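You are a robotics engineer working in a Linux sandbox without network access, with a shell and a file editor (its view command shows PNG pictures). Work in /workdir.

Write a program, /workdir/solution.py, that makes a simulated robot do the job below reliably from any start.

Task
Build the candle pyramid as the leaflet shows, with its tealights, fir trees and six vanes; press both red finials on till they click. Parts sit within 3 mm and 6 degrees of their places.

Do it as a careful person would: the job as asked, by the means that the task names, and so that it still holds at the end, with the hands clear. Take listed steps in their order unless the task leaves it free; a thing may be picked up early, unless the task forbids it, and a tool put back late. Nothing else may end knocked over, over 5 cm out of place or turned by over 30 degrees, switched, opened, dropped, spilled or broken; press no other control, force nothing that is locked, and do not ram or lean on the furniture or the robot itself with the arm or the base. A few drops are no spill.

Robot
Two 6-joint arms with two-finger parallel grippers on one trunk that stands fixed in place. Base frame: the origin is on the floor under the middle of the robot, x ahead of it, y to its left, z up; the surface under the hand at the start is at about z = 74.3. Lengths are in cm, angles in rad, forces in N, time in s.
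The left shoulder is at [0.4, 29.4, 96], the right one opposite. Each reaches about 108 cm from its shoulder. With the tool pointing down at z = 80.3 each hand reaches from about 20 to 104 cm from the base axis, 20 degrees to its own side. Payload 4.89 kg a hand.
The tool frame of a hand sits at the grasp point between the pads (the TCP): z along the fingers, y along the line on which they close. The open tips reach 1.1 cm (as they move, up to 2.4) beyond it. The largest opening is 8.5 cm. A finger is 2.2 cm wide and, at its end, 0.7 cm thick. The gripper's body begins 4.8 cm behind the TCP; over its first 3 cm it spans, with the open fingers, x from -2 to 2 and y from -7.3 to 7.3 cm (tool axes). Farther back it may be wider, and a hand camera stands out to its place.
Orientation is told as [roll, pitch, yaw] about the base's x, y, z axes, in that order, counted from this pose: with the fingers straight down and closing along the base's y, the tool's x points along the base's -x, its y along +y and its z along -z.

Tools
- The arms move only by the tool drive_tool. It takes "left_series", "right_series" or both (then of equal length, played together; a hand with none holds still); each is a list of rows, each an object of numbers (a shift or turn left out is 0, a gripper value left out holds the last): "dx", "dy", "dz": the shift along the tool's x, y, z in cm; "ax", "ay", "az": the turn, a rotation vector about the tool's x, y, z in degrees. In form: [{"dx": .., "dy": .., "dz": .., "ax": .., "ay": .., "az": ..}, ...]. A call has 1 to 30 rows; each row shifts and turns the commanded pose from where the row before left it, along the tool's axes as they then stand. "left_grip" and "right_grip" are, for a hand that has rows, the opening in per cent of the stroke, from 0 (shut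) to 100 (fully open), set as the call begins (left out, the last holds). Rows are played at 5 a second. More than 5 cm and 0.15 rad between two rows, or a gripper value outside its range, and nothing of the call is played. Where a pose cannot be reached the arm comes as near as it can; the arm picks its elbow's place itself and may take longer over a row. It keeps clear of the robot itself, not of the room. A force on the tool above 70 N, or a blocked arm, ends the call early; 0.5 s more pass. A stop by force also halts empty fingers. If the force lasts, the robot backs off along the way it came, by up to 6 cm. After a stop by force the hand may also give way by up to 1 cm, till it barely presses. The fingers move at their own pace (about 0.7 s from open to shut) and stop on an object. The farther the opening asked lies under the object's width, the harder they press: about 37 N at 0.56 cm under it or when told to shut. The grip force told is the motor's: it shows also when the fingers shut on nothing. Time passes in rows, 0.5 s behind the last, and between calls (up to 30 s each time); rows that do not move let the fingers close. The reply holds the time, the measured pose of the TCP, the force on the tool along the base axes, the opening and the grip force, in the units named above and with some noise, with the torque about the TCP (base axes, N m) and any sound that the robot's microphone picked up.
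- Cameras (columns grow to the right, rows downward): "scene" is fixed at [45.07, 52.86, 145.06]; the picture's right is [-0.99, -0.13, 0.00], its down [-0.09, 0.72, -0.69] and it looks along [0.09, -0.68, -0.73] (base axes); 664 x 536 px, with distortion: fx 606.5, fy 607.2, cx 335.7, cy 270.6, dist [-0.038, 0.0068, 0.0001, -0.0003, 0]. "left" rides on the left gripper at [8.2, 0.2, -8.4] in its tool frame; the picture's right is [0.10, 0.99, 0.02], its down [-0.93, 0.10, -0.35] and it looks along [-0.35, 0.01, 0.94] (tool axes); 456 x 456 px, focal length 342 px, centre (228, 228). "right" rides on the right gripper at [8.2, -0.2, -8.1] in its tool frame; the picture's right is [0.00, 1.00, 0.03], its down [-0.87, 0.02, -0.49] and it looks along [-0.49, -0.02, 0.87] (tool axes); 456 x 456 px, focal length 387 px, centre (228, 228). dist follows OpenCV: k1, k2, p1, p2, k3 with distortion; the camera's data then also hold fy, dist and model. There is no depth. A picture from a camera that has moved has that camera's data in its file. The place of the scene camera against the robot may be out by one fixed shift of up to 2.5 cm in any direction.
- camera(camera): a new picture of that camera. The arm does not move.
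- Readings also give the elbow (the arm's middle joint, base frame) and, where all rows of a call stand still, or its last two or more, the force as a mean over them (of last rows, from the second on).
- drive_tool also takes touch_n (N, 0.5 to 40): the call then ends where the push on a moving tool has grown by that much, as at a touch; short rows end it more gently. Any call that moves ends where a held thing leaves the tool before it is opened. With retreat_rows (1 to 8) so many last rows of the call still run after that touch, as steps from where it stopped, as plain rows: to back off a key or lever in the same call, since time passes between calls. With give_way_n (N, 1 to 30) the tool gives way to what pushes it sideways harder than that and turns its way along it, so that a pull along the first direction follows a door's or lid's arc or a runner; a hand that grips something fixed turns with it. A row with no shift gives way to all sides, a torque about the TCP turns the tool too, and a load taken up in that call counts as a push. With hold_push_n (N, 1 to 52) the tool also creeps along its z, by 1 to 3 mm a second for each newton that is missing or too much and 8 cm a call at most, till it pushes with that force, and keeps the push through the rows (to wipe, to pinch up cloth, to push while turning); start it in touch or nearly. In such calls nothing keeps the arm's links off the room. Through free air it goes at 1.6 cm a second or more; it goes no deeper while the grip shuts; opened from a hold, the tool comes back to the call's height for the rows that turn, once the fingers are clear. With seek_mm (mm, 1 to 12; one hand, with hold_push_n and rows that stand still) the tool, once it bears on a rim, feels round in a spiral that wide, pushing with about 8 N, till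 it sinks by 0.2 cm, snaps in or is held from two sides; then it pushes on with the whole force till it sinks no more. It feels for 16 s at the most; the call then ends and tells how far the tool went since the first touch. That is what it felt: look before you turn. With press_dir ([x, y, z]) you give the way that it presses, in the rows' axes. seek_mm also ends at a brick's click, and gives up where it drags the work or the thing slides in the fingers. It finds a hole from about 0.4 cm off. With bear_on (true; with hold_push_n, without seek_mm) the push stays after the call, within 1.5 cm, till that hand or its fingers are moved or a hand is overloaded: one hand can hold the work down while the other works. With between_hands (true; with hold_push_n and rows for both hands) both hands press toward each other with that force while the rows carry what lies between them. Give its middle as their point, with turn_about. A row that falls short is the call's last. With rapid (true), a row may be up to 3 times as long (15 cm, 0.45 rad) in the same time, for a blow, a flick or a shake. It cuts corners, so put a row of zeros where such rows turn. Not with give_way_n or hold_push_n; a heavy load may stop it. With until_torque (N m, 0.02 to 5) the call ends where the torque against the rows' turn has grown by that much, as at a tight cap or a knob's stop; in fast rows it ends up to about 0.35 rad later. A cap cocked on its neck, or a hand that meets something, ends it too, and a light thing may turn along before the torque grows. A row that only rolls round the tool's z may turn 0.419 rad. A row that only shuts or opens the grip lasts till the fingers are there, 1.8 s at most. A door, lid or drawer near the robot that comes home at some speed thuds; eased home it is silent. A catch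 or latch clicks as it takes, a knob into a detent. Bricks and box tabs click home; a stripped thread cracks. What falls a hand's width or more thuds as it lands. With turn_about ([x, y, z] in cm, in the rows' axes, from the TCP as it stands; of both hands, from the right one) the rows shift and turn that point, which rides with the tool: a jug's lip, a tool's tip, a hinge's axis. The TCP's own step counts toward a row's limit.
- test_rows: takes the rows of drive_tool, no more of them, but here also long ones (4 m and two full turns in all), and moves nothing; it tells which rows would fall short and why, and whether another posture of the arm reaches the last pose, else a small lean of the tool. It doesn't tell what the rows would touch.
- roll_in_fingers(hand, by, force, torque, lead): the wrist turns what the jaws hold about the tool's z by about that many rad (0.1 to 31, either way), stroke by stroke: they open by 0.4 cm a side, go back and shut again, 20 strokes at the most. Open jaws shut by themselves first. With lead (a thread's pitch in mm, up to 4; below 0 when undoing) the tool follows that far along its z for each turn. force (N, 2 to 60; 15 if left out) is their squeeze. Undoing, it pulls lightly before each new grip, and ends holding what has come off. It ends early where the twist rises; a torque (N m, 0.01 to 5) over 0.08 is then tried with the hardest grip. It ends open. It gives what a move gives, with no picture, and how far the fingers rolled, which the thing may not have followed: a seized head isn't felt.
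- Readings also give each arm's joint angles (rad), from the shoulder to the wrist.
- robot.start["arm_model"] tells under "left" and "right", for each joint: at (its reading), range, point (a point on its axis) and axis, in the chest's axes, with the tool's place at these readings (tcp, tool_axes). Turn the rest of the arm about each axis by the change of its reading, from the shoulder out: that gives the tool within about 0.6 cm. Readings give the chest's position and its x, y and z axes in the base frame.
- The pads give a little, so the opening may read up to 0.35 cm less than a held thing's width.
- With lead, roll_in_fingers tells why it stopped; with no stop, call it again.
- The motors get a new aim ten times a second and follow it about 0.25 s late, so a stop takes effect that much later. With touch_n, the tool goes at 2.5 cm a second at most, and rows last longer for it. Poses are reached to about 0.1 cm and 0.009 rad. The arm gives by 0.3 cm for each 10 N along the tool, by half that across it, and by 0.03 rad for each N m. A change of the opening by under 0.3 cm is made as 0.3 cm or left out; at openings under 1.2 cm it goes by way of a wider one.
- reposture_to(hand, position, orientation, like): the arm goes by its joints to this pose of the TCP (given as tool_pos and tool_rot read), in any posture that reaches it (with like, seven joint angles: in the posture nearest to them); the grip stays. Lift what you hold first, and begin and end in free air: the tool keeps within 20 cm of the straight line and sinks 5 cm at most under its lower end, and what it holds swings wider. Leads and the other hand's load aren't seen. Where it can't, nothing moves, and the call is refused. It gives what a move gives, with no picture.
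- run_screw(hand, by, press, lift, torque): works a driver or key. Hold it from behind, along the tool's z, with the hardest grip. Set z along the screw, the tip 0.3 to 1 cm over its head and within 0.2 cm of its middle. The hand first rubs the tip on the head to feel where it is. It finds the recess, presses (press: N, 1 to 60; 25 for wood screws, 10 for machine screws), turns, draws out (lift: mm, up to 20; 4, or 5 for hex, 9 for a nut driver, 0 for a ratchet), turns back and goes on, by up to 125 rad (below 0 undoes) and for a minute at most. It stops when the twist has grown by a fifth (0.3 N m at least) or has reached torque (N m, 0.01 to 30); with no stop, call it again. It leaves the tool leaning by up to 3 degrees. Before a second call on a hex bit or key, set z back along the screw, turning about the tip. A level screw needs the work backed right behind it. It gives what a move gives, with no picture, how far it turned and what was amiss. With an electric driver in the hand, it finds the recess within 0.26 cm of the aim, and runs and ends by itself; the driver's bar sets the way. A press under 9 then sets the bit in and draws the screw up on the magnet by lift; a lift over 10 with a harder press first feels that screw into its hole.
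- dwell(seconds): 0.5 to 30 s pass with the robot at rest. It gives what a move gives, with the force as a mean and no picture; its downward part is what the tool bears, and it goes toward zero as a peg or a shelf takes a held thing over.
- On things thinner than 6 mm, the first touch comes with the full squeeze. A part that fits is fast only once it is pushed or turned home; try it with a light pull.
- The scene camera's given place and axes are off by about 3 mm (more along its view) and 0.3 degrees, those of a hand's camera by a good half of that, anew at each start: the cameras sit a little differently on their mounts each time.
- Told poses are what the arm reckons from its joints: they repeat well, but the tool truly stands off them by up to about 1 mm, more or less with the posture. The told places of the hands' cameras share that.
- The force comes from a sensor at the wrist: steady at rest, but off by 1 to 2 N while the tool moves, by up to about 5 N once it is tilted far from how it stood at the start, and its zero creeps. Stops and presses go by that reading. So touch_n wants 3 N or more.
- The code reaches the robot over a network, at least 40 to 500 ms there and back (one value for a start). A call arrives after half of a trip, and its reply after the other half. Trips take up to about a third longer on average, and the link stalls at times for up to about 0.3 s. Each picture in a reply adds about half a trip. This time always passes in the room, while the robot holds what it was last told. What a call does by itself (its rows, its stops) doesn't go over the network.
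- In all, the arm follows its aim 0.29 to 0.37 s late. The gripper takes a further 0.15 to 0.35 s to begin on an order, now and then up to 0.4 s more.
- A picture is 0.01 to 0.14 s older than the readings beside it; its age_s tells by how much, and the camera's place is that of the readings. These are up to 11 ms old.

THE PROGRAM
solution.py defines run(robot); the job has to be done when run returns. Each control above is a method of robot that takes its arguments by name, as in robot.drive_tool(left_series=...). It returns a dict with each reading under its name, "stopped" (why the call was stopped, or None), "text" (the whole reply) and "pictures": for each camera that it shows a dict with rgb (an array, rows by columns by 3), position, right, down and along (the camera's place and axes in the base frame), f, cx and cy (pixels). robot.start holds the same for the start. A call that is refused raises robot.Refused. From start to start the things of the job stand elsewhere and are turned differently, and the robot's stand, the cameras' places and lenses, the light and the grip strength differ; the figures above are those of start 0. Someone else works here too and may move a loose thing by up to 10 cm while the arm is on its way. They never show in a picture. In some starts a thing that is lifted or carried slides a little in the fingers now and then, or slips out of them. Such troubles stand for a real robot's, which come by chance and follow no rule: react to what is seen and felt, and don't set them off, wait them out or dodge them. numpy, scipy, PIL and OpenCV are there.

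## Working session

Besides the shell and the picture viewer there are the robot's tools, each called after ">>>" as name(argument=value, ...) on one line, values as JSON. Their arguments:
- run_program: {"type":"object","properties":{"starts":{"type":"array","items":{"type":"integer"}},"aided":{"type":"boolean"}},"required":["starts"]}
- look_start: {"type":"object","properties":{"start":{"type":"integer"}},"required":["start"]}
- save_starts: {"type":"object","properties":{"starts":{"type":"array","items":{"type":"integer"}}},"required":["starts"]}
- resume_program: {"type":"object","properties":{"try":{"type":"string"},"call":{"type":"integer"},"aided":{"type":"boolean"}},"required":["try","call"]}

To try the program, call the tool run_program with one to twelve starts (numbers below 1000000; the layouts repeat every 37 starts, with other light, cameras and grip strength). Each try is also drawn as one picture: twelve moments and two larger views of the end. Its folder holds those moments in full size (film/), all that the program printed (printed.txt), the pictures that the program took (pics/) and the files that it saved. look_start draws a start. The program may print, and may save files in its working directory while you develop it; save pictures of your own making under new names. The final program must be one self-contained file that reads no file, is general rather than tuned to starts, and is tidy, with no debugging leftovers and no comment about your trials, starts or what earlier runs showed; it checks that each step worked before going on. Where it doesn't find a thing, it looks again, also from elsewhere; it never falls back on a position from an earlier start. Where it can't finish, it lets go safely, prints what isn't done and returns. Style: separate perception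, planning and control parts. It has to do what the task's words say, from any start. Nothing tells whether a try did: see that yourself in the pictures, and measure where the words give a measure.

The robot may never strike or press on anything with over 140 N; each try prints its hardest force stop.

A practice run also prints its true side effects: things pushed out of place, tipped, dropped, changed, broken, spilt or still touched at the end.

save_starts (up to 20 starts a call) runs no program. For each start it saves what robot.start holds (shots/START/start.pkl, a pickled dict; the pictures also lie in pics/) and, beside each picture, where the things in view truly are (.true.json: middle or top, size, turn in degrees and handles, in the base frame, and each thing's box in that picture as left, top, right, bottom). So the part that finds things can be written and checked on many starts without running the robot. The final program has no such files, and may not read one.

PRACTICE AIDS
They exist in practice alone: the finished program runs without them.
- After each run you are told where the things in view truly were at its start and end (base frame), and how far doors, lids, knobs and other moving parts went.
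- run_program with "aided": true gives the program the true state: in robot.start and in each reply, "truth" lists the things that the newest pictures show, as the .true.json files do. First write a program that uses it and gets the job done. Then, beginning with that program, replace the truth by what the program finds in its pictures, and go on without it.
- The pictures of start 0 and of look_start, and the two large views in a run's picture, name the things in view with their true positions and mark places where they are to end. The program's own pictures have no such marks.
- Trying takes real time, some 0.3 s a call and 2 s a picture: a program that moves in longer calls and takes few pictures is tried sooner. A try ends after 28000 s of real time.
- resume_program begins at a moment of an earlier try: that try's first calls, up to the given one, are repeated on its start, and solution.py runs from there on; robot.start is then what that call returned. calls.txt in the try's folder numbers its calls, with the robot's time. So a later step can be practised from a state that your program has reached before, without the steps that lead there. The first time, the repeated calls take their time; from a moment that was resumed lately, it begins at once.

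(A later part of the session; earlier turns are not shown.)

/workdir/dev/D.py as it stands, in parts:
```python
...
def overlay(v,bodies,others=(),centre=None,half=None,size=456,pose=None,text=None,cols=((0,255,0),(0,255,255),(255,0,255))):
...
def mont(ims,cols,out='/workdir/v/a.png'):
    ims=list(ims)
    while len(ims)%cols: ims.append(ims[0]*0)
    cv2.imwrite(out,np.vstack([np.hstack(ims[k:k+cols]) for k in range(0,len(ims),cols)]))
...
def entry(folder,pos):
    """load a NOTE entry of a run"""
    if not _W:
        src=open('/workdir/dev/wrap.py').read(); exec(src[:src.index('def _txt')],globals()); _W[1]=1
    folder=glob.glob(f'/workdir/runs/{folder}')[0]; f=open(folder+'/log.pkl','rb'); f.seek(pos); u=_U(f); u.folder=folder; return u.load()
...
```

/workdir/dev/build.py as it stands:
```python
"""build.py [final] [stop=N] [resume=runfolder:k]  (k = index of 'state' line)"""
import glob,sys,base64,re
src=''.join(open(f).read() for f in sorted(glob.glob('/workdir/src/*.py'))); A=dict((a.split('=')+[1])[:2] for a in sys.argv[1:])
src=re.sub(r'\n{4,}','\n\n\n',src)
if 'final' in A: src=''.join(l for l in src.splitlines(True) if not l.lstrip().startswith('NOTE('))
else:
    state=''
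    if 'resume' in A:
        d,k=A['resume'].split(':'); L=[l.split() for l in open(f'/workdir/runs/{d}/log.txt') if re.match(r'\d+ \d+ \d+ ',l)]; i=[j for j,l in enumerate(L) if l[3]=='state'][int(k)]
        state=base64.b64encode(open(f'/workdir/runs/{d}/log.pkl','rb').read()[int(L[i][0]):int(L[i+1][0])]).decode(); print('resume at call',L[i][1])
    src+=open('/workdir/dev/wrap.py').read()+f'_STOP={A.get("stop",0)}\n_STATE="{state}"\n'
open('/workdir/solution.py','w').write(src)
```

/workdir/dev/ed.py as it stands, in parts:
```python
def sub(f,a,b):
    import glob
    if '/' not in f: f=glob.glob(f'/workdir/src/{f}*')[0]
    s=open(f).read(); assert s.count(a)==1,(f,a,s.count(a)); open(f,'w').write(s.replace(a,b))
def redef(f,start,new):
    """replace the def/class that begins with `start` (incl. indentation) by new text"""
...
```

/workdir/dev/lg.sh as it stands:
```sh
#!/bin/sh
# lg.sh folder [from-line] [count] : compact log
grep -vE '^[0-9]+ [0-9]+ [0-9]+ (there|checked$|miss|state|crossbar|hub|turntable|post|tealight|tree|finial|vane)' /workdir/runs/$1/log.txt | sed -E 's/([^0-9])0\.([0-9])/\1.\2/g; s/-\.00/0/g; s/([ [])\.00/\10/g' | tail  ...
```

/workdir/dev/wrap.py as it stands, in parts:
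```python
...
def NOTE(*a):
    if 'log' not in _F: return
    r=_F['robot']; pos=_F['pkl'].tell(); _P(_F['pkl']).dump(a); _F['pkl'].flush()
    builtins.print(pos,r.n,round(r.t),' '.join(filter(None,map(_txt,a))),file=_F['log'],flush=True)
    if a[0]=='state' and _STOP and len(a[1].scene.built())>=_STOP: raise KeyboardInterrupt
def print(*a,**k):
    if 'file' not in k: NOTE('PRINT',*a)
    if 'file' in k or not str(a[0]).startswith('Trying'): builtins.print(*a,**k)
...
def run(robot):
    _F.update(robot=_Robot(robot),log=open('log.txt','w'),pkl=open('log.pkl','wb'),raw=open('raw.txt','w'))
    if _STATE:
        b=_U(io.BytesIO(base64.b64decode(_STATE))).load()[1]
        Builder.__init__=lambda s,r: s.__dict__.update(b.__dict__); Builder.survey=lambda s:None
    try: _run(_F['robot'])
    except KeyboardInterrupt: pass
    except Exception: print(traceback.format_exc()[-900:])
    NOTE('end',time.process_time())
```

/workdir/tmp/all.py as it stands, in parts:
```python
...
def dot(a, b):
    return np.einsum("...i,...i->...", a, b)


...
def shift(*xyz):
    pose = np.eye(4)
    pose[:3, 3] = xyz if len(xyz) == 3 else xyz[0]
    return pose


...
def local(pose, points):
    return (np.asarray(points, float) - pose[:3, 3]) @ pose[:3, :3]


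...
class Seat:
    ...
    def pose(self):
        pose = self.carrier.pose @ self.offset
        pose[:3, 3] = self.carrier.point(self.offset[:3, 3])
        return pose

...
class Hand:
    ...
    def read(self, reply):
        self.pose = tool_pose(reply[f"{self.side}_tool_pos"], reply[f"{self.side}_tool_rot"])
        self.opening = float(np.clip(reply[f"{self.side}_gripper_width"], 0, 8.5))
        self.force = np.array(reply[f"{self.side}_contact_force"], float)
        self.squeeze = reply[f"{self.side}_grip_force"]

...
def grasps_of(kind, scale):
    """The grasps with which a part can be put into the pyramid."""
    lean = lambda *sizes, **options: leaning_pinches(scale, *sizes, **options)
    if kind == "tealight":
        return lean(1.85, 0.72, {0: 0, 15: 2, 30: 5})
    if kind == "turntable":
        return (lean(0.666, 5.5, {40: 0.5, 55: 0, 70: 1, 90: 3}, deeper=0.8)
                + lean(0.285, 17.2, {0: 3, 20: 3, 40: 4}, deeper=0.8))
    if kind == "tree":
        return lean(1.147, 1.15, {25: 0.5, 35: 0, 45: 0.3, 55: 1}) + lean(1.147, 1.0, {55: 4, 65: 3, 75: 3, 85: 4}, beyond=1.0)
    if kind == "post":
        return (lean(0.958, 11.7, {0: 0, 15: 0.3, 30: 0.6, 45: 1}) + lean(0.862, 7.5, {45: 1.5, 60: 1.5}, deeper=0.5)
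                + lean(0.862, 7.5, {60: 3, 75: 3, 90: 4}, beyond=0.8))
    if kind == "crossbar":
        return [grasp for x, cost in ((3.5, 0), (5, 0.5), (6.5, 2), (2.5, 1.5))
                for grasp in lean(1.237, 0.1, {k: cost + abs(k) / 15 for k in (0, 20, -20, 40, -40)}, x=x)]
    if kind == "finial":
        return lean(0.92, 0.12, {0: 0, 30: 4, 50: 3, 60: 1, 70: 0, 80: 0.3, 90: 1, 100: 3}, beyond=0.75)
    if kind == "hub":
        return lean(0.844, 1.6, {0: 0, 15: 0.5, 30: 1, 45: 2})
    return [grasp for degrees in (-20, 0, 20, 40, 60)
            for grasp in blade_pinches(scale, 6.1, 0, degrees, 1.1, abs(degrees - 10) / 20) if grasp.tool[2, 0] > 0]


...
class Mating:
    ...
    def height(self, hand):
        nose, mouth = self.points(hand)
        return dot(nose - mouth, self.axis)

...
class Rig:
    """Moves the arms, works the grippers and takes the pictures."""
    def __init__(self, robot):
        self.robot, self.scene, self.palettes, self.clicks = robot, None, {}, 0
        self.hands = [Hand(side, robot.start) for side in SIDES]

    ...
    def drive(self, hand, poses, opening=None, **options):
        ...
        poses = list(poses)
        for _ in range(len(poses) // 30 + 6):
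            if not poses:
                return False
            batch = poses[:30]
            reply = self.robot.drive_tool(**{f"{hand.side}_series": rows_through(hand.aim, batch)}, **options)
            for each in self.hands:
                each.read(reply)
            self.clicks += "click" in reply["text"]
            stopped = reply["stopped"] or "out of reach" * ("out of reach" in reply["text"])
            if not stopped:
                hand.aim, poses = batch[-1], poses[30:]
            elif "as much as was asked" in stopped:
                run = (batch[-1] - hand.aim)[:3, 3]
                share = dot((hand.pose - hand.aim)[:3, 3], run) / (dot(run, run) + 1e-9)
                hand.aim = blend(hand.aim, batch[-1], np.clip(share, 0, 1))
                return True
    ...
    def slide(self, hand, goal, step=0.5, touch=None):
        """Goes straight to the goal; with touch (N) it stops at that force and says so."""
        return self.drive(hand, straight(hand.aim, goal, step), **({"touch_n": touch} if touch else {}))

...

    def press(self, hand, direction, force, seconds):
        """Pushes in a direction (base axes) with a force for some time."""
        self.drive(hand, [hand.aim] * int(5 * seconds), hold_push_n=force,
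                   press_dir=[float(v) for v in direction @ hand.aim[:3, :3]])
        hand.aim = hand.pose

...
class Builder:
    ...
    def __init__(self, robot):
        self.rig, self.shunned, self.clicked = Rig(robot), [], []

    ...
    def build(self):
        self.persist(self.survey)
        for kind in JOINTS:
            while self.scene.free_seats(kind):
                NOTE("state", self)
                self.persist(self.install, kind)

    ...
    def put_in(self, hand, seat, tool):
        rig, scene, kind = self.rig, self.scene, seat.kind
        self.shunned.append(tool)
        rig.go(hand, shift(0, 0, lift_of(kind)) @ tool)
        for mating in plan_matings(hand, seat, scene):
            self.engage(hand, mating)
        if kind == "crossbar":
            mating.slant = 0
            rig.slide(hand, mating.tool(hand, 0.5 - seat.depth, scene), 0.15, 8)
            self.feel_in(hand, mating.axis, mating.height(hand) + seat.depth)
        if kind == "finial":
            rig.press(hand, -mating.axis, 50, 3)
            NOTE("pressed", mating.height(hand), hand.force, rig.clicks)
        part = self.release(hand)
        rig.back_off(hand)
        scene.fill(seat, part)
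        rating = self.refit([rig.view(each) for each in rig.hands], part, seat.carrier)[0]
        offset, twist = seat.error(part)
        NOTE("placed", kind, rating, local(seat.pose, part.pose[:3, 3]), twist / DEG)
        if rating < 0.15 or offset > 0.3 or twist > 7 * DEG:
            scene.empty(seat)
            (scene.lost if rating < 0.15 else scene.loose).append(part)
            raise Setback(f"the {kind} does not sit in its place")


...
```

```bash
cd /workdir && cat src/20_models.py; sed -n 1,90p dev/D.py
```

```text
# ============================================================================ part models
# Every part has its z axis upward as it stands in the pyramid. The whole kit shares one
# scale, which is measured on the base plate.

WOOD, BROWN, RED, GREEN, FELT, TABLE, BRASS, STEEL, HOLE, BLACK = range(10)

POST_X = 9.625
RING_CENTRES = [(a * 5.985, b * 4.925) for b in (1, -1) for a in (-1, 1)]
BEARING_TOP, BEARING_DEPTH = 0.27, 1.18
DISC_FOOT, DISC_TOP, SPINDLE_TOP = 1.6, 2.57, 20.19
TREE_HOLES = [2.72 * heading((120 * k - 90) * DEG) + DISC_TOP * EZ for k in range(3)]
TREE_PEG = 0.85
POST_PEG, POST_SHOULDER, POST_TOP = 1.3, 13.32, 15.52
BAR_HEIGHT = 1.16
HUB_DISC, HUB_BORE = 1.31, 3.0
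SLOTS = [turn(EZ * 60 * k * DEG) @ shift(2.618, 0, HUB_DISC) for k in range(6)]
TENON, BLOCK_TOP = 1.27, 1.66
BLADE = shift(0, 0, 0.943) @ turn(EX * 27.7 * DEG)
FINIAL_TOP = 2.96
MAT, MAT_Z, TABLE_Z = (-39.45, 39.45, -24.0, 10.5), -1.9, -2.8


def base_shape():
    plate = [Prism(mirrored([(11.778, 5.99), (9.863, 7.906)]), -1.41, 0, BROWN),
             Prism(mirrored([(12.13, 6.17), (10.04, 8.26)]), MAT_Z, -1.41, BROWN),
             Lathe([(1.03, 0), (1.03, BEARING_TOP), (0, BEARING_TOP)], BRASS)]
    rings = [Ring(1.96, 2.263, 0.51, BRASS, centre) for centre in RING_CENTRES]
    return Shape(plate + rings, [round_hole(side * POST_X * EX, 0.53) for side in (1, -1)], 0.4)


def tealight_shape():
    return Shape([Lathe([(0, 0), (1.845, 0), (1.845, 1.4)], STEEL),
                  Lathe([(1.5, 1.44), (1.755, 1.5), (0, 1.5)], RED)])


def turntable_shape():
    return Shape([Lathe([(0, 0), (0.2, 0), (0.285, 0.12), (0.285, DISC_FOOT)], STEEL),
                  Lathe([(0, DISC_FOOT), (4.16, DISC_FOOT), (4.16, DISC_TOP), (0.666, DISC_TOP),
                         (0.666, 9.35), (0.45, 9.55), (0, 9.55)], WOOD),
                  Lathe([(0.285, 9.55), (0.285, 19.98), (0.12, SPINDLE_TOP), (0, SPINDLE_TOP)], STEEL)],
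                 [round_hole(hole, 0.33) for hole in TREE_HOLES])


def tree_shape():
    return Shape([Lathe([(0, 0), (0.21, 0), (0.283, 0.07), (0.283, TREE_PEG)], WOOD),
                  Lathe([(0, TREE_PEG), (0.665, TREE_PEG), (0.665, 1.62)], BROWN),
                  Lathe([(0, 1.62), (1.147, 1.62), (1.147, 2.5), (0.61, 3.36), (0.968, 3.36), (0.968, 3.62),
                         (0.45, 4.57), (0.69, 4.57), (0.69, 4.85), (0, 6.24)], GREEN)], spacing=0.15)


def post_shape():
    return Shape([Lathe([(0, 0), (0.4, 0), (0.48, 0.08), (0.48, POST_PEG), (0.958, POST_PEG), (0.958, 2.68),
                         (0.7, 2.96), (0.9, 3.51), (0.67, 4.01), (0.862, 4.71), (0.862, 10.2), (0.68, 10.9),
                         (0.9, 11.4), (0.68, 11.87), (0.958, 12.12), (0.958, POST_SHOULDER),
                         (0.383, POST_SHOULDER), (0.383, 15.42), (0.28, POST_TOP), (0, POST_TOP)], WOOD)])


def crossbar_shape():
    corner = [10.28, 0.54] + 0.695 * heading(np.array([0, 30, 60, 90]) * DEG)[:, :2]
    holes = [round_hole(np.array([x, 0, z]), 0.44, facing)
             for x in (-POST_X, 0, POST_X) for z, facing in ((BAR_HEIGHT, 1), (0, -1))]
    return Shape([Prism(mirrored(corner), 0, BAR_HEIGHT, BROWN)], holes, 0.3)


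def finial_shape():
    return Shape([Lathe([(0, 0), (0.92, 0), (0.92, 1.09), (0.55, 1.38), (0.81, 1.73), (0.81, 2.03),
                         (0.56, 2.38), (0, FINIAL_TOP)], RED)], [round_hole(np.zeros(3), 0.42, -1)], 0.15)


def hub_shape():
    underside = shift(0, 0, -HUB_DISC) @ turn(EX * np.pi)
    holes = [slot(pose @ face, 0.523, 0.296) for pose in SLOTS for face in (np.eye(4), underside)]
    return Shape([Lathe([(0, 0), (3.555, 0), (3.555, HUB_DISC), (0.844, HUB_DISC), (0.844, 3.54),
                         (0.51, 3.96), (0, 3.96)], BROWN)], holes + [round_hole(np.zeros(3), 0.38, -1)])


def vane_shape():
    half = np.array([(7.298, 0.327), (7.1, 0.9), (6.621, 1.667), (6.36, 1.923), (5.95, 2.02), (0.45, 0.69)])
    return Shape([Prism(rectangle(0.733, 0.548), 0, BLOCK_TOP, RED),
                  Prism(rectangle(0.458, 0.222), -TENON, 0, WOOD),
                  Prism(np.vstack([half, half[::-1] * [1, -1]]), -0.12, 0.12, WOOD, BLADE)], spacing=0.15)


BASE = base_shape()
SHAPES = {"tealight": tealight_shape(), "turntable": turntable_shape(), "tree": tree_shape(),
          "post": post_shape(), "crossbar": crossbar_shape(), "finial": finial_shape(),
          "hub": hub_shape(), "vane": vane_shape()}
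KINDS = {shape: kind for kind, shape in SHAPES.items()}
COUNTS = {"tealight": 4, "turntable": 1, "tree": 3, "post": 2, "crossbar": 1, "finial": 2, "hub": 1, "vane": 6}

# In the leaflet's order: what carries each kind, its places there, and how far it slides in.
JOINTS = {"tealight": ("base", [shift(x, y, 0.09) for x, y in RING_CENTRES], 0.42),
          "turntable": ("base", [shift(0, 0, BEARING_TOP - BEARING_DEPTH)], BEARING_DEPTH),
          "tree": ("turntable", [shift(hole - TREE_PEG * EZ) for hole in TREE_HOLES], TREE_PEG),
          "post": ("base", [shift(side * POST_X, 0, -POST_PEG) for side in (1, -1)], POST_PEG),
          "crossbar": ("base", [shift(0, 0, POST_SHOULDER - POST_PEG)], POST_TOP - POST_SHOULDER),
          "finial": ("post", [shift(0, 0, POST_SHOULDER + BAR_HEIGHT)], POST_TOP - POST_SHOULDER - BAR_HEIGHT),
          "hub": ("turntable", [shift(0, 0, SPINDLE_TOP - HUB_BORE)], HUB_BORE),
          "vane": ("hub", SLOTS, TENON)}
RIDERS = {"turntable": "tree", "hub": "vane"}


def box(x0, x1, y0, y1, z0, z1, paint=WOOD):
    return Prism(np.array([(x1, y0), (x1, y1), (x0, y1), (x0, y0)], float), z0, z1, paint)


def board_shapes():
    """The kit's board with its holders, in the frame of the base plate that is fixed to it."""
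    holders = [(x, y, 1.16, 0.96, 1.37) for x in (16.89, 28.95) for y in (-3.75, -11.27, -18.8)]
    holders += [(x, -7.23, 1.06, 1.06, 0.91) for x in (-17.87, -23.65, -29.44)]
    holders += [(x, 3.88, 1.35, 1.35, 1.37) for x in (-29.44, -35.24)] + [(-20.75, 3.88, 1.5, 1.5, 1.55)]
    holders += [(x, -20.07, 0.48, 2.0, 0.74) for x in (-5.79, 5.79)]
    return ([Shape([box(*MAT, TABLE_Z, MAT_Z, FELT)], spacing=2.0)]
            + [Shape([box(x - a, x + a, y - b, y + b, MAT_Z, MAT_Z + h)]) for x, y, a, b, h in holders])


def keep_out_shapes():
    """Room left for the table, the leaflet's stand, the tray and the cloth, in the same frame."""
    leaflet = Prism(np.array([(22, TABLE_Z), (60, TABLE_Z), (60, 30), (33, 30)], float), -30, 30, WOOD,
                    frame(np.zeros(3), EZ, EX))
    return [Shape([solid], spacing=5.0) for solid in (
        box(-70, 70, -29.5, 60, TABLE_Z - 4, TABLE_Z), leaflet, box(32, 62, 17, 50, TABLE_Z, 0),
        box(43, 62, 0, 15, TABLE_Z, 1.5))]


BOARD, KEEP_OUT = board_shapes(), keep_out_shapes()
UNSURVEYED = [Shape([box(-48, right, -28, 16, TABLE_Z, top)], spacing=5.0) for right, top in ((-10, 20), (50, 5))]
TRUNK = Shape([box(-30, 16, -70, 70, 0, 81)], spacing=10.0)


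def ground_height(x, y, inset=0.0):
    """The height of base plate, board or table at a place in the base plate's frame."""
    return np.select([np.max([abs(x) - 11.8, abs(y) - 7.9, 0.7 * (abs(x) + abs(y) - 17.8)], 0) < -inset,
                      np.max([abs(x) - MAT[1], MAT[2] - y, y - MAT[3]], 0) < -inset], [0, MAT_Z], TABLE_Z)


def tip_reach(opening):
    """How far the finger tips stand beyond the TCP; the linkage swings them out as they close."""
    return np.sqrt(5.715 ** 2 - (opening / 2 - 0.57) ** 2) - 3.28


@lru_cache(maxsize=None)
def finger_shape(opening):
    tip, gap = tip_reach(opening), opening / 2
    solids = []
    for half_x, y0, y1, z0, z1 in ((1.1, gap, gap + 0.7, tip - 3.75, tip),
                                   (0.8, gap + 0.7, gap + 1.4, tip - 4.5, tip - 0.6),
                                   (1.9, gap, gap + 3.3, tip - 7.5, tip - 4.0),
                                   (2.0, 0, 7.2, -10, -4.8), (4.0, 0, 4.2, -28, -8)):
        solids += [box(-half_x, half_x, y0, y1, z0, z1, BLACK), box(-half_x, half_x, -y1, -y0, z0, z1, BLACK)]
    return Shape(solids, spacing=2.0)


@lru_cache(maxsize=None)
def hand_spheres(opening):
    """Spheres (x, y, z, radius) that fill the gripper and its camera, in the tool frame."""
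    tip, gap = tip_reach(opening), opening / 2
    finger = [(x, gap + 0.35, tip - back, 0.35)
              for x in (-0.75, -0.25, 0.25, 0.75) for back in (0.35, 0.95, 1.7, 2.5, 3.4)]
    finger += [(0, gap + 0.75, tip - back, 0.72) for back in (1.25, 2.3, 3.4)]
    finger += [(x, gap + 0.8, tip - 4.7, 0.8) for x in (-1.1, 1.1)]
    knuckle, elbow = np.array([gap + 2.2, tip - 5.3]), np.array([5.3 + 0.23 * gap, -6.6 - 0.5 * gap])
    finger += [(x, *(knuckle + k * (elbow - knuckle)), 1.1) for x in (-0.6, 0.6) for k in (0, 0.35, 0.7, 1)]
    finger += [(0, 1.2, -6.7, 2.0), (0, 2.5, -8.5, 2.1)]
    body = [(0, 0, z, 4.2) for z in (-12, -15, -18, -21, -24, -27)]
    body += [(-5, 0, -9.4, 1.9), (-5, 0, -11.5, 1.9), (8.2, 0, -9.9, 2.3), (5.6, 0, -11.2, 1.5)]
    return np.vstack([finger, np.array(finger) * [1, -1, 1, 1], body])

"""dev helpers: loads all src files into one namespace"""
import glob,pickle,json,time,sys,os
_src=''.join(open(f).read() for f in sorted(glob.glob('/workdir/src/*.py')))
open(f'/workdir/tmp/all.py','w').write(_src)
exec(compile(_src,'/workdir/tmp/all.py','exec'))
np.set_printoptions(suppress=True,precision=3,linewidth=170)
SV=sorted(int(os.path.basename(f)[:-4]) for f in glob.glob('/workdir/data/sv/*.pkl'))
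def load_views(n):
    d=pickle.load(open(f'/workdir/data/sv/{n}.pkl','rb')); out=[]
    for s,tag,pic,tools,op in d['log']:
        v=View(pic,told_pose(pic),s,tools,[Body(finger_shape(round(op[k],1)),tools[k]) for k in tools]); v.tag=tag; v.op=op; out.append(v)
    return out
def truth(n):
    T={}
    for f in glob.glob(f'/workdir/shots/{n%37}/pics/*.true.json'):
        j=json.load(open(f))
        for t in (j if isinstance(j,list) else j['things']): T[(t['name'],tuple(t['centre']))]=t
    return list(T.values())
def overlay(v,bodies,others=(),centre=None,half=None,size=456,pose=None,text=None,cols=((0,255,0),(0,255,255),(255,0,255))):
    if centre is None: c=v.size/2-.5; h=v.size.max()/2
    else: c=v.project(np.asarray(centre,float)); h=half*v.focal[0]/norm(centre-v.eye)
    k=size/2/h; M=np.array([[k,0,size/2-k*c[0]],[0,k,size/2-k*c[1]]])
    im=cv2.warpAffine(v.rgb[...,::-1],M,(size,size),flags=cv2.INTER_CUBIC)
    for i,b in enumerate(bodies):
        o=visible_outline(b,v,list(others)+list(bodies)); px=v.project(apply(b.parent(v)@b.pose,b.scale*o.points),pose)
        for p in (px*k+M[:,2]).round().astype(int):
            if 0<=p[0]<size and 0<=p[1]<size: im[p[1],p[0]]=cols[i%len(cols)]
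    if text: cv2.putText(im,text,(3,12),0,.42,(255,255,255),1)
    return im
def mont(ims,cols,out='/workdir/v/a.png'):
    ims=list(ims)
    while len(ims)%cols: ims.append(ims[0]*0)
    cv2.imwrite(out,np.vstack([np.hstack(ims[k:k+cols]) for k in range(0,len(ims),cols)]))
def cal_views(n):
    V=[v for v in load_views(n) if v.tag!='rest']; P,s,C,M=pickle.load(open(f'/workdir/tmp/cal{n}.pkl','rb'))
    for v,c in zip(V,C): v.pose=c
    pal=palettes(V,P)
    for v in V: v.palette=pal[v.camera]
    return V,Body(BASE,P,s)
def true_bodies(n,s):
    out=[]
    for t in truth(n):
        kind=next(k for k,w in (('tealight','tealight'),('turntable','turntable'),('tree','tree'),('post','post'),('crossbar','crossbar'),('hub','hub'),('finial','finial'),('vane','wooden vane'),(None,'')) if w in t['name'])
        if kind and t.get('tilt',0)<5:
            sh=SHAPES[kind]; out.append((kind,Body(sh,upright(t['centre'],t['yaw']*DEG)@shift(-s*sh.middle),s)))
    return out
def paramfit(make,p0,sig,obs,reaches=(3,2,1.5,1,1,.8)):
    """make(p)->Shape ; obs=[(view,pose,scale,others)] ; numeric fit of shape parameters"""
    p=np.array(p0,float); sig=np.array(sig,float)
    for reach in reaches:
        sh=make(p); shs=[make(p+1e-4*e) for e in np.eye(len(p))]; H=np.diag(sig**-2.); g=-H@(p-p0); a=b=0
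        for v,pose,s,others in obs:
            body=Body(sh,pose,s); o=visible_outline(body,v,others)
            if len(o.points)<4: continue
            m=EdgeMatch(body,o,v,v.pose,reach); J=[]
            for s2 in shs:
                q=s2.outline(local(pose,v.eye)/s).points; d=q[((o.points[:,None]-q)**2).sum(-1).argmin(1)]-o.points; d[norm(d)>2e-3]=0
                J.append(dot(s*d@pose[:3,:3].T,m.gradient)/1e-4)
            J=np.array(J).T; w=m.weights(reach); H+=(J.T*w*4)@J; g+=(J.T*w*4)@m.offset; a+=w.sum(); b+=m.share.sum()
        p+=np.linalg.solve(H,g)
    return p,a/(b+1)
NOTES=[]
def NOTE(*a): NOTES.append(a)
TRUEKINDS={'red tealight':'tealight','turntable with spindle':'turntable','green fir tree':'tree','turned post':'post','brown crossbar':'crossbar','slotted vane hub':'hub','wooden vane':'vane','red finial':'finial'}
_W={}
def entry(folder,pos):
    """load a NOTE entry of a run"""
    if not _W:
        src=open('/workdir/dev/wrap.py').read(); exec(src[:src.index('def _txt')],globals()); _W[1]=1
    folder=glob.glob(f'/workdir/runs/{folder}')[0]; f=open(folder+'/log.pkl','rb'); f.seek(pos); u=_U(f); u.folder=folder; return u.load()
def lines(folder,tag):
    import re
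    return [(int(l.split()[0]),l.rstrip()) for l in open(glob.glob(f'/workdir/runs/{folder}')[0]+'/log.txt') if re.match(r'\d+ \d+ \d+ '+tag,l)]
def tiles(e,half=4,size=300,raw=False,focus=None):
    if e[0]=='refit': V,B,O=e[2],[f for f,_ in e[4]],e[5]
    elif e[0]=='inspected': V,B,O=e[5],[e[7]],e[8]
    elif e[0]=='shown': V,B,O=e[3],[e[5]],[]
    elif e[0]=='checked': return [overlay(e[2],[] if raw else e[3].loose,size=size)]
    elif e[0]=='collected': return [overlay(v,[] if raw else e[3].loose,size=size) for v in e[2]]
    c=B[0].middle if focus is None else B[0].point(focus)
    return [overlay(v,[] if raw else B,O,apply(B[0].parent(v),c),half,size,text=v.name) for v in V]
@lru_cache(None)
def _picmap(folder):
    calls=[l.split() for l in open(folder+'/calls.txt')]; n=int(open(folder+'/log.txt').read().strip().split('\n')[-1].split()[1]); off=len(calls)-n
    cams=[int(c[0])-off for c in calls if c[3]=='camera' and int(c[0])>off]
    fs=sorted(glob.glob(folder+'/pics/*.png'),key=lambda f:int(os.path.basename(f).split('_')[0])); return dict(zip(cams,fs[-len(cams):]))
def _picfile(folder,name): return _picmap(folder)[int(name.split('_')[0])-1]
```

View /workdir/v/a.png

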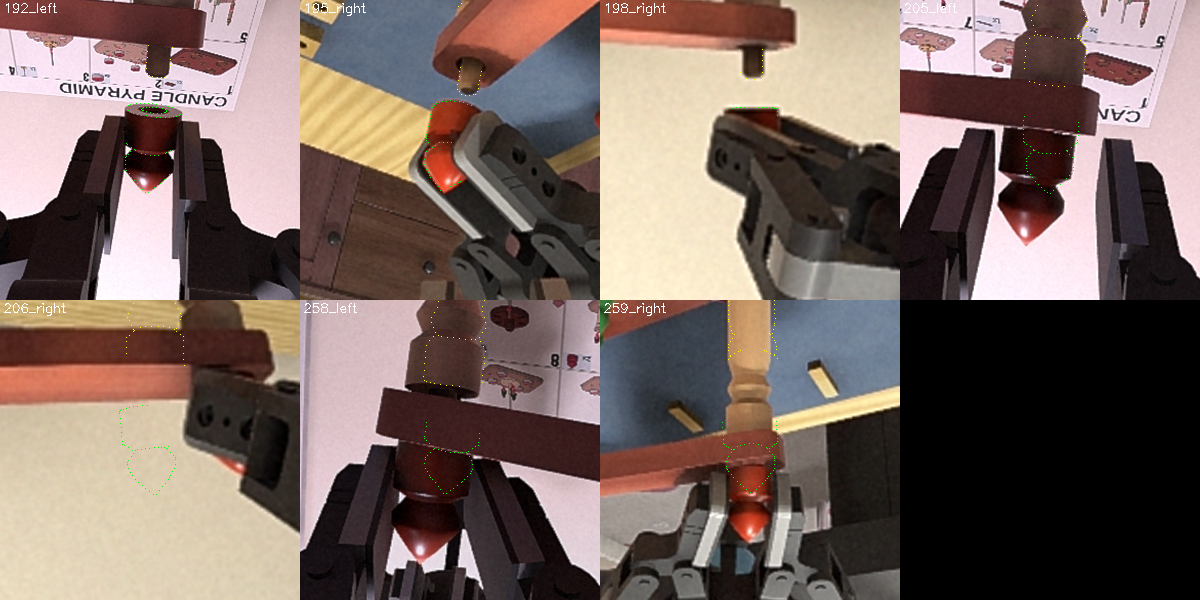

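```bash
cd /workdir && grep -h heard runs/0{09,10,11,12,13,14}*/raw.txt | sed -E "s/^([0-9]+ [0-9.]+).*'heard': '([^']*)'.*/\1 \2/" | head -40; sed -n '470,482p;526,536p' runs/014_start1/calls.txt | cut -c1-200
```

```text
200 893.5 snap
254 988.9 snap
256 992.5 pop, pop
470 882.0 s test_rows
471 886.5 s drive_tool
472 886.9 s camera
473 888.8 s drive_tool
474 890.0 s drive_tool
475 893.5 s drive_tool
476 897.6 s drive_tool
477 899.2 s drive_tool
478 901.1 s drive_tool
479 901.5 s camera
480 902.1 s camera
481 904.1 s drive_tool
482 905.4 s drive_tool
526 980.1 s drive_tool
527 981.4 s drive_tool
528 984.9 s drive_tool
529 988.9 s drive_tool
530 990.6 s drive_tool
531 992.5 s drive_tool
532 992.9 s camera
533 993.5 s camera
534 995.4 s drive_tool
535 996.8 s drive_tool
536 998.1 s drive_tool
```

```bash
cd /workdir/dev && cat > t2.py <<'E'
from D import *
T=[]
for p in (315963,325661,375420,384905):
    e=entry('014_start1',p)
    for v in e[2][:2]:
        print(v.name,v.tools['left'][:3,3],v.tools['left'][:3,2])
    if p in (325661,384905):
        print([ (b.kind,b.pose[:3,3]) for b in e[3]])
        T+=[overlay(v,[b for b in e[5] if b.kind in('crossbar','base','post')]+list(e[3]),[],size=456) for v in e[2]]
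print([b.pose[:3,3] for b in e[5] if b.kind=='tealight'])
mont(T,2)
E
OMP_NUM_THREADS=1 python t2.py
```

```text
192_left [66.34  4.7  93.29] [ 0.91 -0.25 -0.34]
195_right [66.36  4.75 93.17] [ 0.91 -0.25 -0.34]
205_left [62.11  5.8  90.43] [ 0.91 -0.26 -0.31]
206_right [62.11  5.8  90.43] [ 0.91 -0.26 -0.31]
[('finial', array([68.07,  4.26, 89.  ])), ('post', array([68.11,  4.24, 75.08]))]
245_left [ 65.54 -13.5   93.1 ] [ 0.78 -0.52 -0.34]
248_right [ 65.47 -13.49  93.05] [ 0.78 -0.52 -0.34]
258_left [ 61.9  -11.17  90.78] [ 0.79 -0.53 -0.31]
259_right [ 61.9  -11.17  90.78] [ 0.79 -0.53 -0.31]
[('finial', array([ 67.08, -14.54,  88.98])), ('post', array([ 67.08, -14.51,  75.09]))]
[array([72.79,  0.39, 76.41]), array([ 72.13, -11.25,  76.45]), array([63.13,  0.9 , 76.43]), array([ 62.52, -10.64,  76.44])]
```

View /workdir/v/a.png

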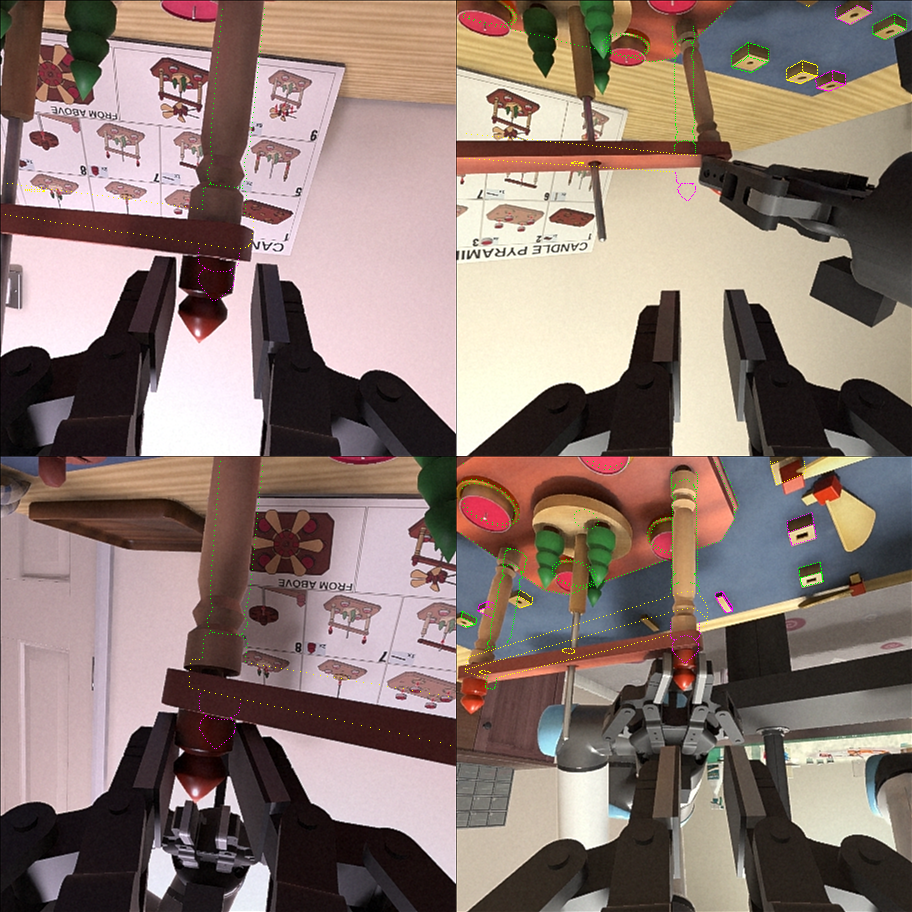

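```bash
cd /workdir/dev && cat ed.py && cat > e.py <<'E'
from ed import *
redef('70','    def press(','''    def press(self, hand, direction, force=52):
        """Pushes harder and harder, up to the force, until something snaps home; then eases off."""
        start, snaps = hand.aim, self.snaps
        for _ in range(20):
            if self.snaps > snaps or -dot(hand.force, direction) > force:
                break
            self.slide(hand, shift(0.15 * direction) @ hand.aim)
            NOTE("pressing", hand.force, local(start, hand.pose[:3, 3]), self.snaps)
        self.slide(hand, start)
''')
sub('70','self.palettes, self.clicks = robot','self.palettes, self.snaps = robot')
sub('70','''self.clicks += "click" in reply["text"]''','''self.snaps += reply.get("heard", "").count("snap") - reply.get("heard", "").count("pop")''')
sub('80','''        if kind == "finial":
            rig.press(hand, -mating.axis, 50, 3)
            NOTE("pressed", mating.height(hand), hand.force, rig.clicks)
''','''        if kind == "finial" and rig.snaps == snaps:
            rig.press(hand, -mating.axis)
''')
sub('80','''rig, scene, kind = self.rig, self.scene, seat.kind''','''rig, scene, kind, snaps = self.rig, self.scene, seat.kind, self.rig.snaps''')
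sub('80','''self.rig, self.shunned, self.clicked = Rig(robot), [], []''','''self.rig, self.shunned = Rig(robot), []''')
E
python e.py; sed -i 's/Builder.survey=lambda s:None/Builder.survey=lambda s:None; b.rig.__dict__.setdefault("snaps",0)/' wrap.py; cd ..; grep -n ' state' runs/014_start1/log.txt; python dev/build.py resume=014_start1:4; sed -n '447,450p' runs/014_start1/calls.txt
```

```text
def sub(f,a,b):
    import glob
    if '/' not in f: f=glob.glob(f'/workdir/src/{f}*')[0]
    s=open(f).read(); assert s.count(a)==1,(f,a,s.count(a)); open(f,'w').write(s.replace(a,b))
def redef(f,start,new):
    """replace the def/class that begins with `start` (incl. indentation) by new text"""
    import glob,re
    if '/' not in f: f=glob.glob(f'/workdir/src/{f}*')[0]
    L=open(f).read().split('\n'); idx=[i for i,l in enumerate(L) if l.startswith(start)]; assert len(idx)==1,(start,idx)
    i=idx[0]; ind=len(start)-len(start.lstrip()); j=i+1
    while j<len(L) and (not L[j].strip() or len(L[j])-len(L[j].lstrip())>ind): j+=1
    while not L[j-1].strip(): j-=1
    open(f,'w').write('\n'.join(L[:i]+(new.strip('\n').split('\n') if new else [])+L[j:]))
1:0 0 0 state
13:56788 30 573 state
26:113982 60 631 state
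39:171546 91 689 state
68:275512 173 841 state
resume at call 173
447 841.0 s camera
448 841.9 s camera
449 843.8 s test_rows
450 847.1 s drive_tool
```

```bash
cd /workdir && python - <<'E'
s=open('dev/build.py').read()
s=s.replace("print('resume at call',L[i][1])","print('resume at call',int(L[i][1])+len(open(f'/workdir/runs/{d}/calls.txt').readlines())-int(L[-1][1]))")
open('dev/build.py','w').write(s)
E
python dev/build.py resume=014_start1:4
```

```text
resume at call 448
```

>>> resume_program(try="014_start1", call=448)

```text
start 1: the program ran to its end; ended at 852 s after 7 calls; force stops 0; side effects: py yoke is still touched; picture: runs/015_start1/film.png
truly, at the start (base frame, cm): red tealight middle [53.6, 3.9, 75.2], turned 7.0 degrees; red tealight middle [56.4, 0.0, 75.2], turned 98.0 degrees; red tealight middle [54.0, -6.0, 75.2], turned -88.0 degrees; red tealight middle [52.9, -15.8, 75.2], turned 50.0 degrees; turntable with spindle middle [72.5, 14.9, 84.3], turned -93.0 degrees; green fir tree middle [60.5, 10.3, 77.4], turned -165.0 degrees; green fir tree middle [51.9, 9.1, 77.4], turned 48.0 degrees; green fir tree middle [62.4, 33.6, 77.4], turned -126.0 degrees; turned post middle [72.9, 23.3, 82.1], turned -93.0 degrees; turned post middle [73.2, 29.0, 82.1], turned -93.0 degrees; brown crossbar middle [47.6, -5.0, 75.7], turned 92.0 degrees; slotted vane hub middle [69.5, -31.2, 76.3], turned 114.0 degrees; wooden vane middle [43.5, -21.8, 75.0], turned 97.0 degrees; wooden vane middle [46.6, -34.5, 75.4], turned 11.0 degrees; wooden vane middle [56.2, -24.6, 75.7], turned -158.0 degrees; wooden vane middle [44.4, -47.6, 74.8], turned -155.0 degrees
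truly, at the end (base frame, cm): red tealight middle [62.5, -10.6, 77.1], turned -35.0 degrees; red tealight middle [63.1, 0.9, 77.1], turned 43.0 degrees; red tealight middle [72.1, -11.2, 77.1], turned -120.0 degrees; red tealight middle [72.7, 0.4, 77.1], turned 79.0 degrees; turntable with spindle middle [67.6, -5.1, 85.2], turned -110.0 degrees; green fir tree middle [69.6, -3.4, 80.0], turned 41.0 degrees; green fir tree middle [68.1, -7.6, 80.0], turned 90.0 degrees; green fir tree middle [65.1, -4.2, 80.0], turned -156.0 degrees; turned post middle [72.9, 23.3, 82.1], turned -93.0 degrees; turned post middle [70.4, 6.8, 77.0], turned -176.0 degrees; brown crossbar middle [35.7, -52.1, 109.2], turned 0.0 degrees; slotted vane hub middle [69.5, -31.2, 76.3], turned 114.0 degrees; wooden vane middle [43.5, -21.8, 75.0], turned 97.0 degrees; wooden vane middle [46.6, -34.5, 75.4], turned 11.0 degrees; wooden vane middle [56.2, -24.6, 75.7], turned -158.0 degrees; wooden vane middle [62.8, -24.6, 76.1], turned -93.0 degrees
n.py", line 1966, in go
    if apart(each.pose, each.rest) > 1 and self.travel(each, each.rest) and self.travel(hand, goal, opening):
                                                                            ~~~~~~~~~~~^^^^^^^^^^^^^^^^^^^^^
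  File "solution.py", line 1954, in travel
    self.drive(hand, poses, opening)
    ~~~~~~~~~~^^^^^^^^^^^^^^^^^^^^^^
  File "solution.py", line 1921, in drive
    reply = self.robot.drive_tool(**{f"{hand.side}_series": rows_through(hand.aim, batch)}, **options)
  File "solution.py", line 2398, in f
    s.n+=1; rep=getattr(s.r,name)(**k); s.t=rep.get('time_s',s.t)
                ~~~~~~~~~~~~~~~~~^^^^^
           ~~~~~~~~~~~~^^
Refused: row 1 steps farther than a row can; nothing moved
```

```bash
cd /workdir && python dev/build.py
```

```text
(no output)
```

>>> run_program(starts=[2,3])

```text
start 2: the program ran to its end; ended at 1187 s after 820 calls; force stops 0; side effects: py hub is still touched; picture: runs/016_start2/film.png
truly, at the start (base frame, cm): red tealight middle [47.9, 14.7, 75.4], turned -58.0 degrees; red tealight middle [45.4, -6.0, 75.4], turned 154.0 degrees; red tealight middle [43.8, -12.7, 75.4], turned 23.0 degrees; red tealight middle [33.9, -5.1, 75.0], turned 2.0 degrees; turntable with spindle middle [64.3, 8.8, 84.8], turned -93.0 degrees; green fir tree middle [44.1, 0.8, 77.7], turned 68.0 degrees; green fir tree middle [57.5, 11.6, 77.7], turned -108.0 degrees; green fir tree middle [66.7, 30.4, 76.8], turned -116.0 degrees; turned post middle [64.8, 17.5, 82.4], turned -52.0 degrees; turned post middle [65.0, 23.2, 82.4], turned -93.0 degrees; brown crossbar middle [38.1, -12.0, 75.9], turned 77.0 degrees; slotted vane hub middle [63.2, -31.7, 76.6], turned -93.0 degrees; wooden vane middle [39.8, -31.6, 75.6], turned -151.0 degrees; wooden vane middle [34.3, -39.2, 75.0], turned -45.0 degrees; wooden vane middle [47.1, -31.3, 76.3], turned -93.0 degrees; wooden vane middle [46.2, -43.6, 75.6], turned 13.0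 degrees
truly, at the end (base frame, cm): red tealight middle [64.0, -18.0, 77.3], turned -78.0 degrees; red tealight middle [54.2, -17.4, 77.3], turned 107.0 degrees; red tealight middle [64.6, -6.0, 77.3], turned 11.0 degrees; turntable with spindle middle [59.4, -11.7, 85.6], turned -108.0 degrees; green fir tree middle [59.9, -14.4, 80.4], turned 94.0 degrees; green fir tree middle [61.5, -9.9, 80.4], turned 150.0 degrees; green fir tree middle [56.8, -10.9, 80.4], turned -139.0 degrees; turned post middle [59.9, -2.1, 82.9], turned -94.0 degrees; turned post middle [58.9, -21.3, 82.9], turned -137.0 degrees; brown crossbar middle [59.4, -11.7, 89.0], turned 87.0 degrees; slotted vane hub middle [59.4, -11.7, 98.9], turned 59.0 degrees; wooden vane middle [39.8, -31.6, 75.6], turned -151.0 degrees; wooden vane middle [34.3, -39.1, 75.0], turned -45.0 degrees; wooden vane middle [47.1, -31.3, 76.3], turned -93.0 degrees; wooden vane middle [46.2, -43.6, 75.6], turned 13.0 degrees; wooden vane middle [54.6, -31.7, 76.3], turned -93.0 degrees
Stopped: the hub does not go in.

start 3: the program ran to its end; ended at 740 s after 436 calls; force stops 0; side effects: py yoke is still touched; picture: runs/016_start3/film.png
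truly, at the start (base frame, cm): red tealight middle [56.9, 4.7, 76.5], turned 9.0 degrees; red tealight middle [59.6, -4.7, 76.5], turned 16.0 degrees; red tealight middle [48.9, -15.0, 76.1], turned 87.0 degrees; red tealight middle [61.3, -14.3, 76.5], turned 42.0 degrees; turntable with spindle middle [71.6, 17.7, 85.6], turned -78.0 degrees; green fir tree middle [57.1, 14.4, 78.7], turned -64.0 degrees; green fir tree middle [60.4, 18.2, 78.8], turned -78.0 degrees; green fir tree middle [72.3, 35.0, 78.7], turned 18.0 degrees; turned post middle [69.9, 25.9, 83.3], turned -78.0 degrees; turned post middle [68.8, 31.5, 83.3], turned -78.0 degrees; brown crossbar middle [53.3, -6.2, 77.0], turned 109.0 degrees; slotted vane hub middle [86.4, -31.0, 77.6], turned -140.0 degrees; wooden vane middle [57.3, -26.1, 76.7], turned -27.0 degrees; wooden vane middle [73.5, -46.2, 75.9], turned -39.0 degrees; wooden vane middle [65.2, -24.4, 77.3], turned -78.0 degrees; wooden vane middle [67.5, -35.9, 77.3], turned -78.0 degrees
truly, at the end (base frame, cm): red tealight middle [77.8, -7.6, 78.3], turned 19.0 degrees; red tealight middle [68.4, -9.5, 78.3], turned -38.0 degrees; red tealight middle [75.5, 3.7, 78.3], turned 95.0 degrees; red tealight middle [66.1, 1.9, 78.3], turned 80.0 degrees; turntable with spindle middle [72.0, -2.9, 86.4], turned -109.0 degrees; green fir tree middle [69.5, -2.0, 81.3], turned -88.0 degrees; green fir tree middle [74.0, -1.1, 81.3], turned 176.0 degrees; green fir tree middle [72.5, -5.4, 81.3], turned 156.0 degrees; turned post middle [70.1, 6.3, 83.8], turned -115.0 degrees; turned post middle [73.9, -12.1, 83.8], turned -108.0 degrees; brown crossbar middle [71.9, -2.9, 98.3], turned 100.0 degrees; slotted vane hub middle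 [86.4, -31.0, 77.6], turned -140.0 degrees; wooden vane middle [57.3, -26.1, 76.7], turned -27.0 degrees; wooden vane middle [73.5, -46.2, 75.9], turned -39.0 degrees; wooden vane middle [65.2, -24.4, 77.3], turned -78.0 degrees; wooden vane middle [67.5, -35.9, 77.3], turned -78.0 degrees
Stopped: no free way for the right arm.
```

```bash
cd /workdir && dev/lg.sh 016_start2 1 500 | awk '/inspected finial/{f=1} f||/PRINT/' | head -50; echo; dev/lg.sh 016_start3 1 500 | awk '/inspected crossbar/{f=1} f||/PRINT/' | head -20
```

```text
230478 156 218 PRINT Trying again: a crossbar is no longer where it was.
714976 457 652 inspected finial .52 1.13 91.62
722376 457 652 pickup finial left 6.41 1.83 22.17 [40.02 14.80 77.39]
731534 463 661 gripped False 1.83 1.80 48.50 [.70 .70 0]
731768 465 663 refit finial .38 [.04 .02 -.14] [-.51 1.92 .04]
738410 475 677 refit finial .53 [.01 -.02 .02] [-.05 -.76 -.06] post .49 [-.17 .06 0] [.11 .16 -.10]
747785 480 684 felt True 1.40 .10 [-.70 -.10 2.20]
748017 481 686 pressing [-.70 -.30 5.60] [.01 .06 .03] 0
748259 482 686 pressing [-.70 -.20 7.50] [.03 .05 .01] 0
748501 483 687 pressing [-.70 -.20 9.40] [.04 .05 0] 0
748743 484 688 pressing [-.80 -.40 12.20] [.09 .02 .01] 0
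748985 485 689 pressing [-.60 0 14.80] [.10 .05 .05] 0
749227 486 690 pressing [-.70 -.20 15.80] [.15 .04 .05] 1
749469 491 694 refit finial .56 [-.03 .04 -.01] [.09 -.43 -4.24] post .48 [-.03 .02 .04] [-.07 -.01 -2.18]
757300 491 694 placed finial .56 [-.01 0 -.03] .26
774192 499 707 inspected finial .41 2.60 92.93
781594 499 707 pickup finial right 7.49 1.83 22.93 [43.37 23.14 77.44]
790401 505 718 gripped False 1.83 1.80 72.20 [-.10 -.10 .30]
790635 507 720 refit finial .38 [.06 -.07 -.05] [-.67 .47 -.14]
797278 517 733 refit finial .46 [.06 .03 -.03] [.74 -.43 -.25] post .48 [-.13 .08 .05] [-.04 .32 -4.87]
806290 519 738 felt True 1.37 .11 [-.30 -.40 0]
806522 520 739 pressing [-.20 -.60 3.70] [.05 -.04 -.07] 1
806764 521 740 pressing [-.10 -.60 6.10] [.07 -.04 -.07] 1
807006 522 741 pressing [-.10 -.70 8.60] [.08 -.02 -.08] 1
807248 523 742 pressing [.50 -.50 12.80] [.12 -.06 -.03] 1
807490 524 743 pressing [.30 -.40 14.00] [.19 -.01 -.04] 2
807732 529 747 refit finial .60 [.01 -.04 -.06] [-.48 -1.08 5.91] post .52 [.03 -.04 0] [.04 -.11 -.07]
815563 529 747 placed finial .60 [.01 0 -.01] .92
832460 535 756 inspected hub .48 .24 .24
839865 535 756 pickup hub right .83 1.68 .24 [63.21 -31.70 78.66]
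848981 541 767 gripped False 1.68 1.73 50.50 [.10 .50 .30]
849215 543 769 refit hub .48 [.02 -.07 -.11] [.21 -.19 -30.12]
855846 553 780 refit hub .50 [.03 -.05 .09] [-.35 .26 -4.09] turntable .52 [-.09 -.09 -.07] [-.25 .03 -3.84]
864864 555 787 felt True 3.35 .74 [1.10 .60 1.10]
865096 556 788 felt True 3.35 .74 [1.50 .80 1.00]
865328 565 798 refit hub .53 [-.01 -.02 -.01] [.11 .14 -.13] turntable .54 [.02 -.02 .01] [.05 -.02 .56]
874527 568 806 felt True 3.39 .69 [-.40 .70 1.40]
874759 569 807 felt True 3.39 .69 [.20 .80 .90]
874991 578 816 refit hub .52 [-.01 .01 -.01] [-.12 -.16 -.05] turntable .55 [-.02 -.01 -.01] [-.11 -.07 -.23]
884371 583 826 felt True 3.29 .73 [.20 .70 .50]
884603 584 828 felt True 3.29 .73 [.40 .40 .30]
884835 593 837 refit hub .50 [-.01 -.01 -.01] [-.01 .05 -.08] turntable .55 [.02 0 .02] [.05 .08 .24]
894034 596 845 felt True 3.28 .71 [-.30 .30 1.00]
894266 597 846 felt True 3.28 .71 [-.20 0 1.20]
894498 598 849 PRINT Trying again: the hub does not go in.
894560 608 860 refit hub .50 [.02 .12 .03] [.06 -.16 .40] turntable .53 [.04 -.01 0] [-.14 -.07 -.16]
903759 611 868 felt True 3.32 .72 [.50 .70 .60]
903991 612 870 felt True 3.32 .72 [.30 .80 .40]
904223 621 880 refit hub .52 [-.02 .02 .01] [.12 .22 .59] turntable .53 [-.01 -.02 .02] [.03 -.13 -.73]
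913241 623 887 felt True 3.33 .69 [.60 .20 1.00]

119759 96 147 PRINT Trying again: the grip missed.
183199 135 206 PRINT Trying again: a tealight is not where it was.
646408 408 632 inspected crossbar .62 .40 .43
653811 408 632 pickup crossbar left 2.86 2.40 .43 [54.32 -9.37 78.96]
662969 414 643 gripped False 2.40 2.43 78.10 [-.60 -.90 -.10]
663203 416 645 refit crossbar .60 [0 .01 -.05] [-.43 .34 .02]
669848 420 650 look failed no free way for the right arm
669908 420 650 look failed no free way for the right arm
669968 420 650 look failed no free way for the right arm
670028 420 650 look failed no free way for the right arm
670088 420 650 PRINT Trying again: no free way for the right arm.
670157 424 672 look failed no free way for the right arm
670217 424 672 look failed no free way for the right arm
670277 424 672 look failed no free way for the right arm
670337 424 672 look failed no free way for the right arm
670397 424 672 PRINT Trying again: no free way for the right arm.
670466 428 695 look failed no free way for the right arm
670526 428 695 look failed no free way for the right arm
670586 428 695 look failed no free way for the right arm
670646 428 695 look failed no free way for the right arm
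```

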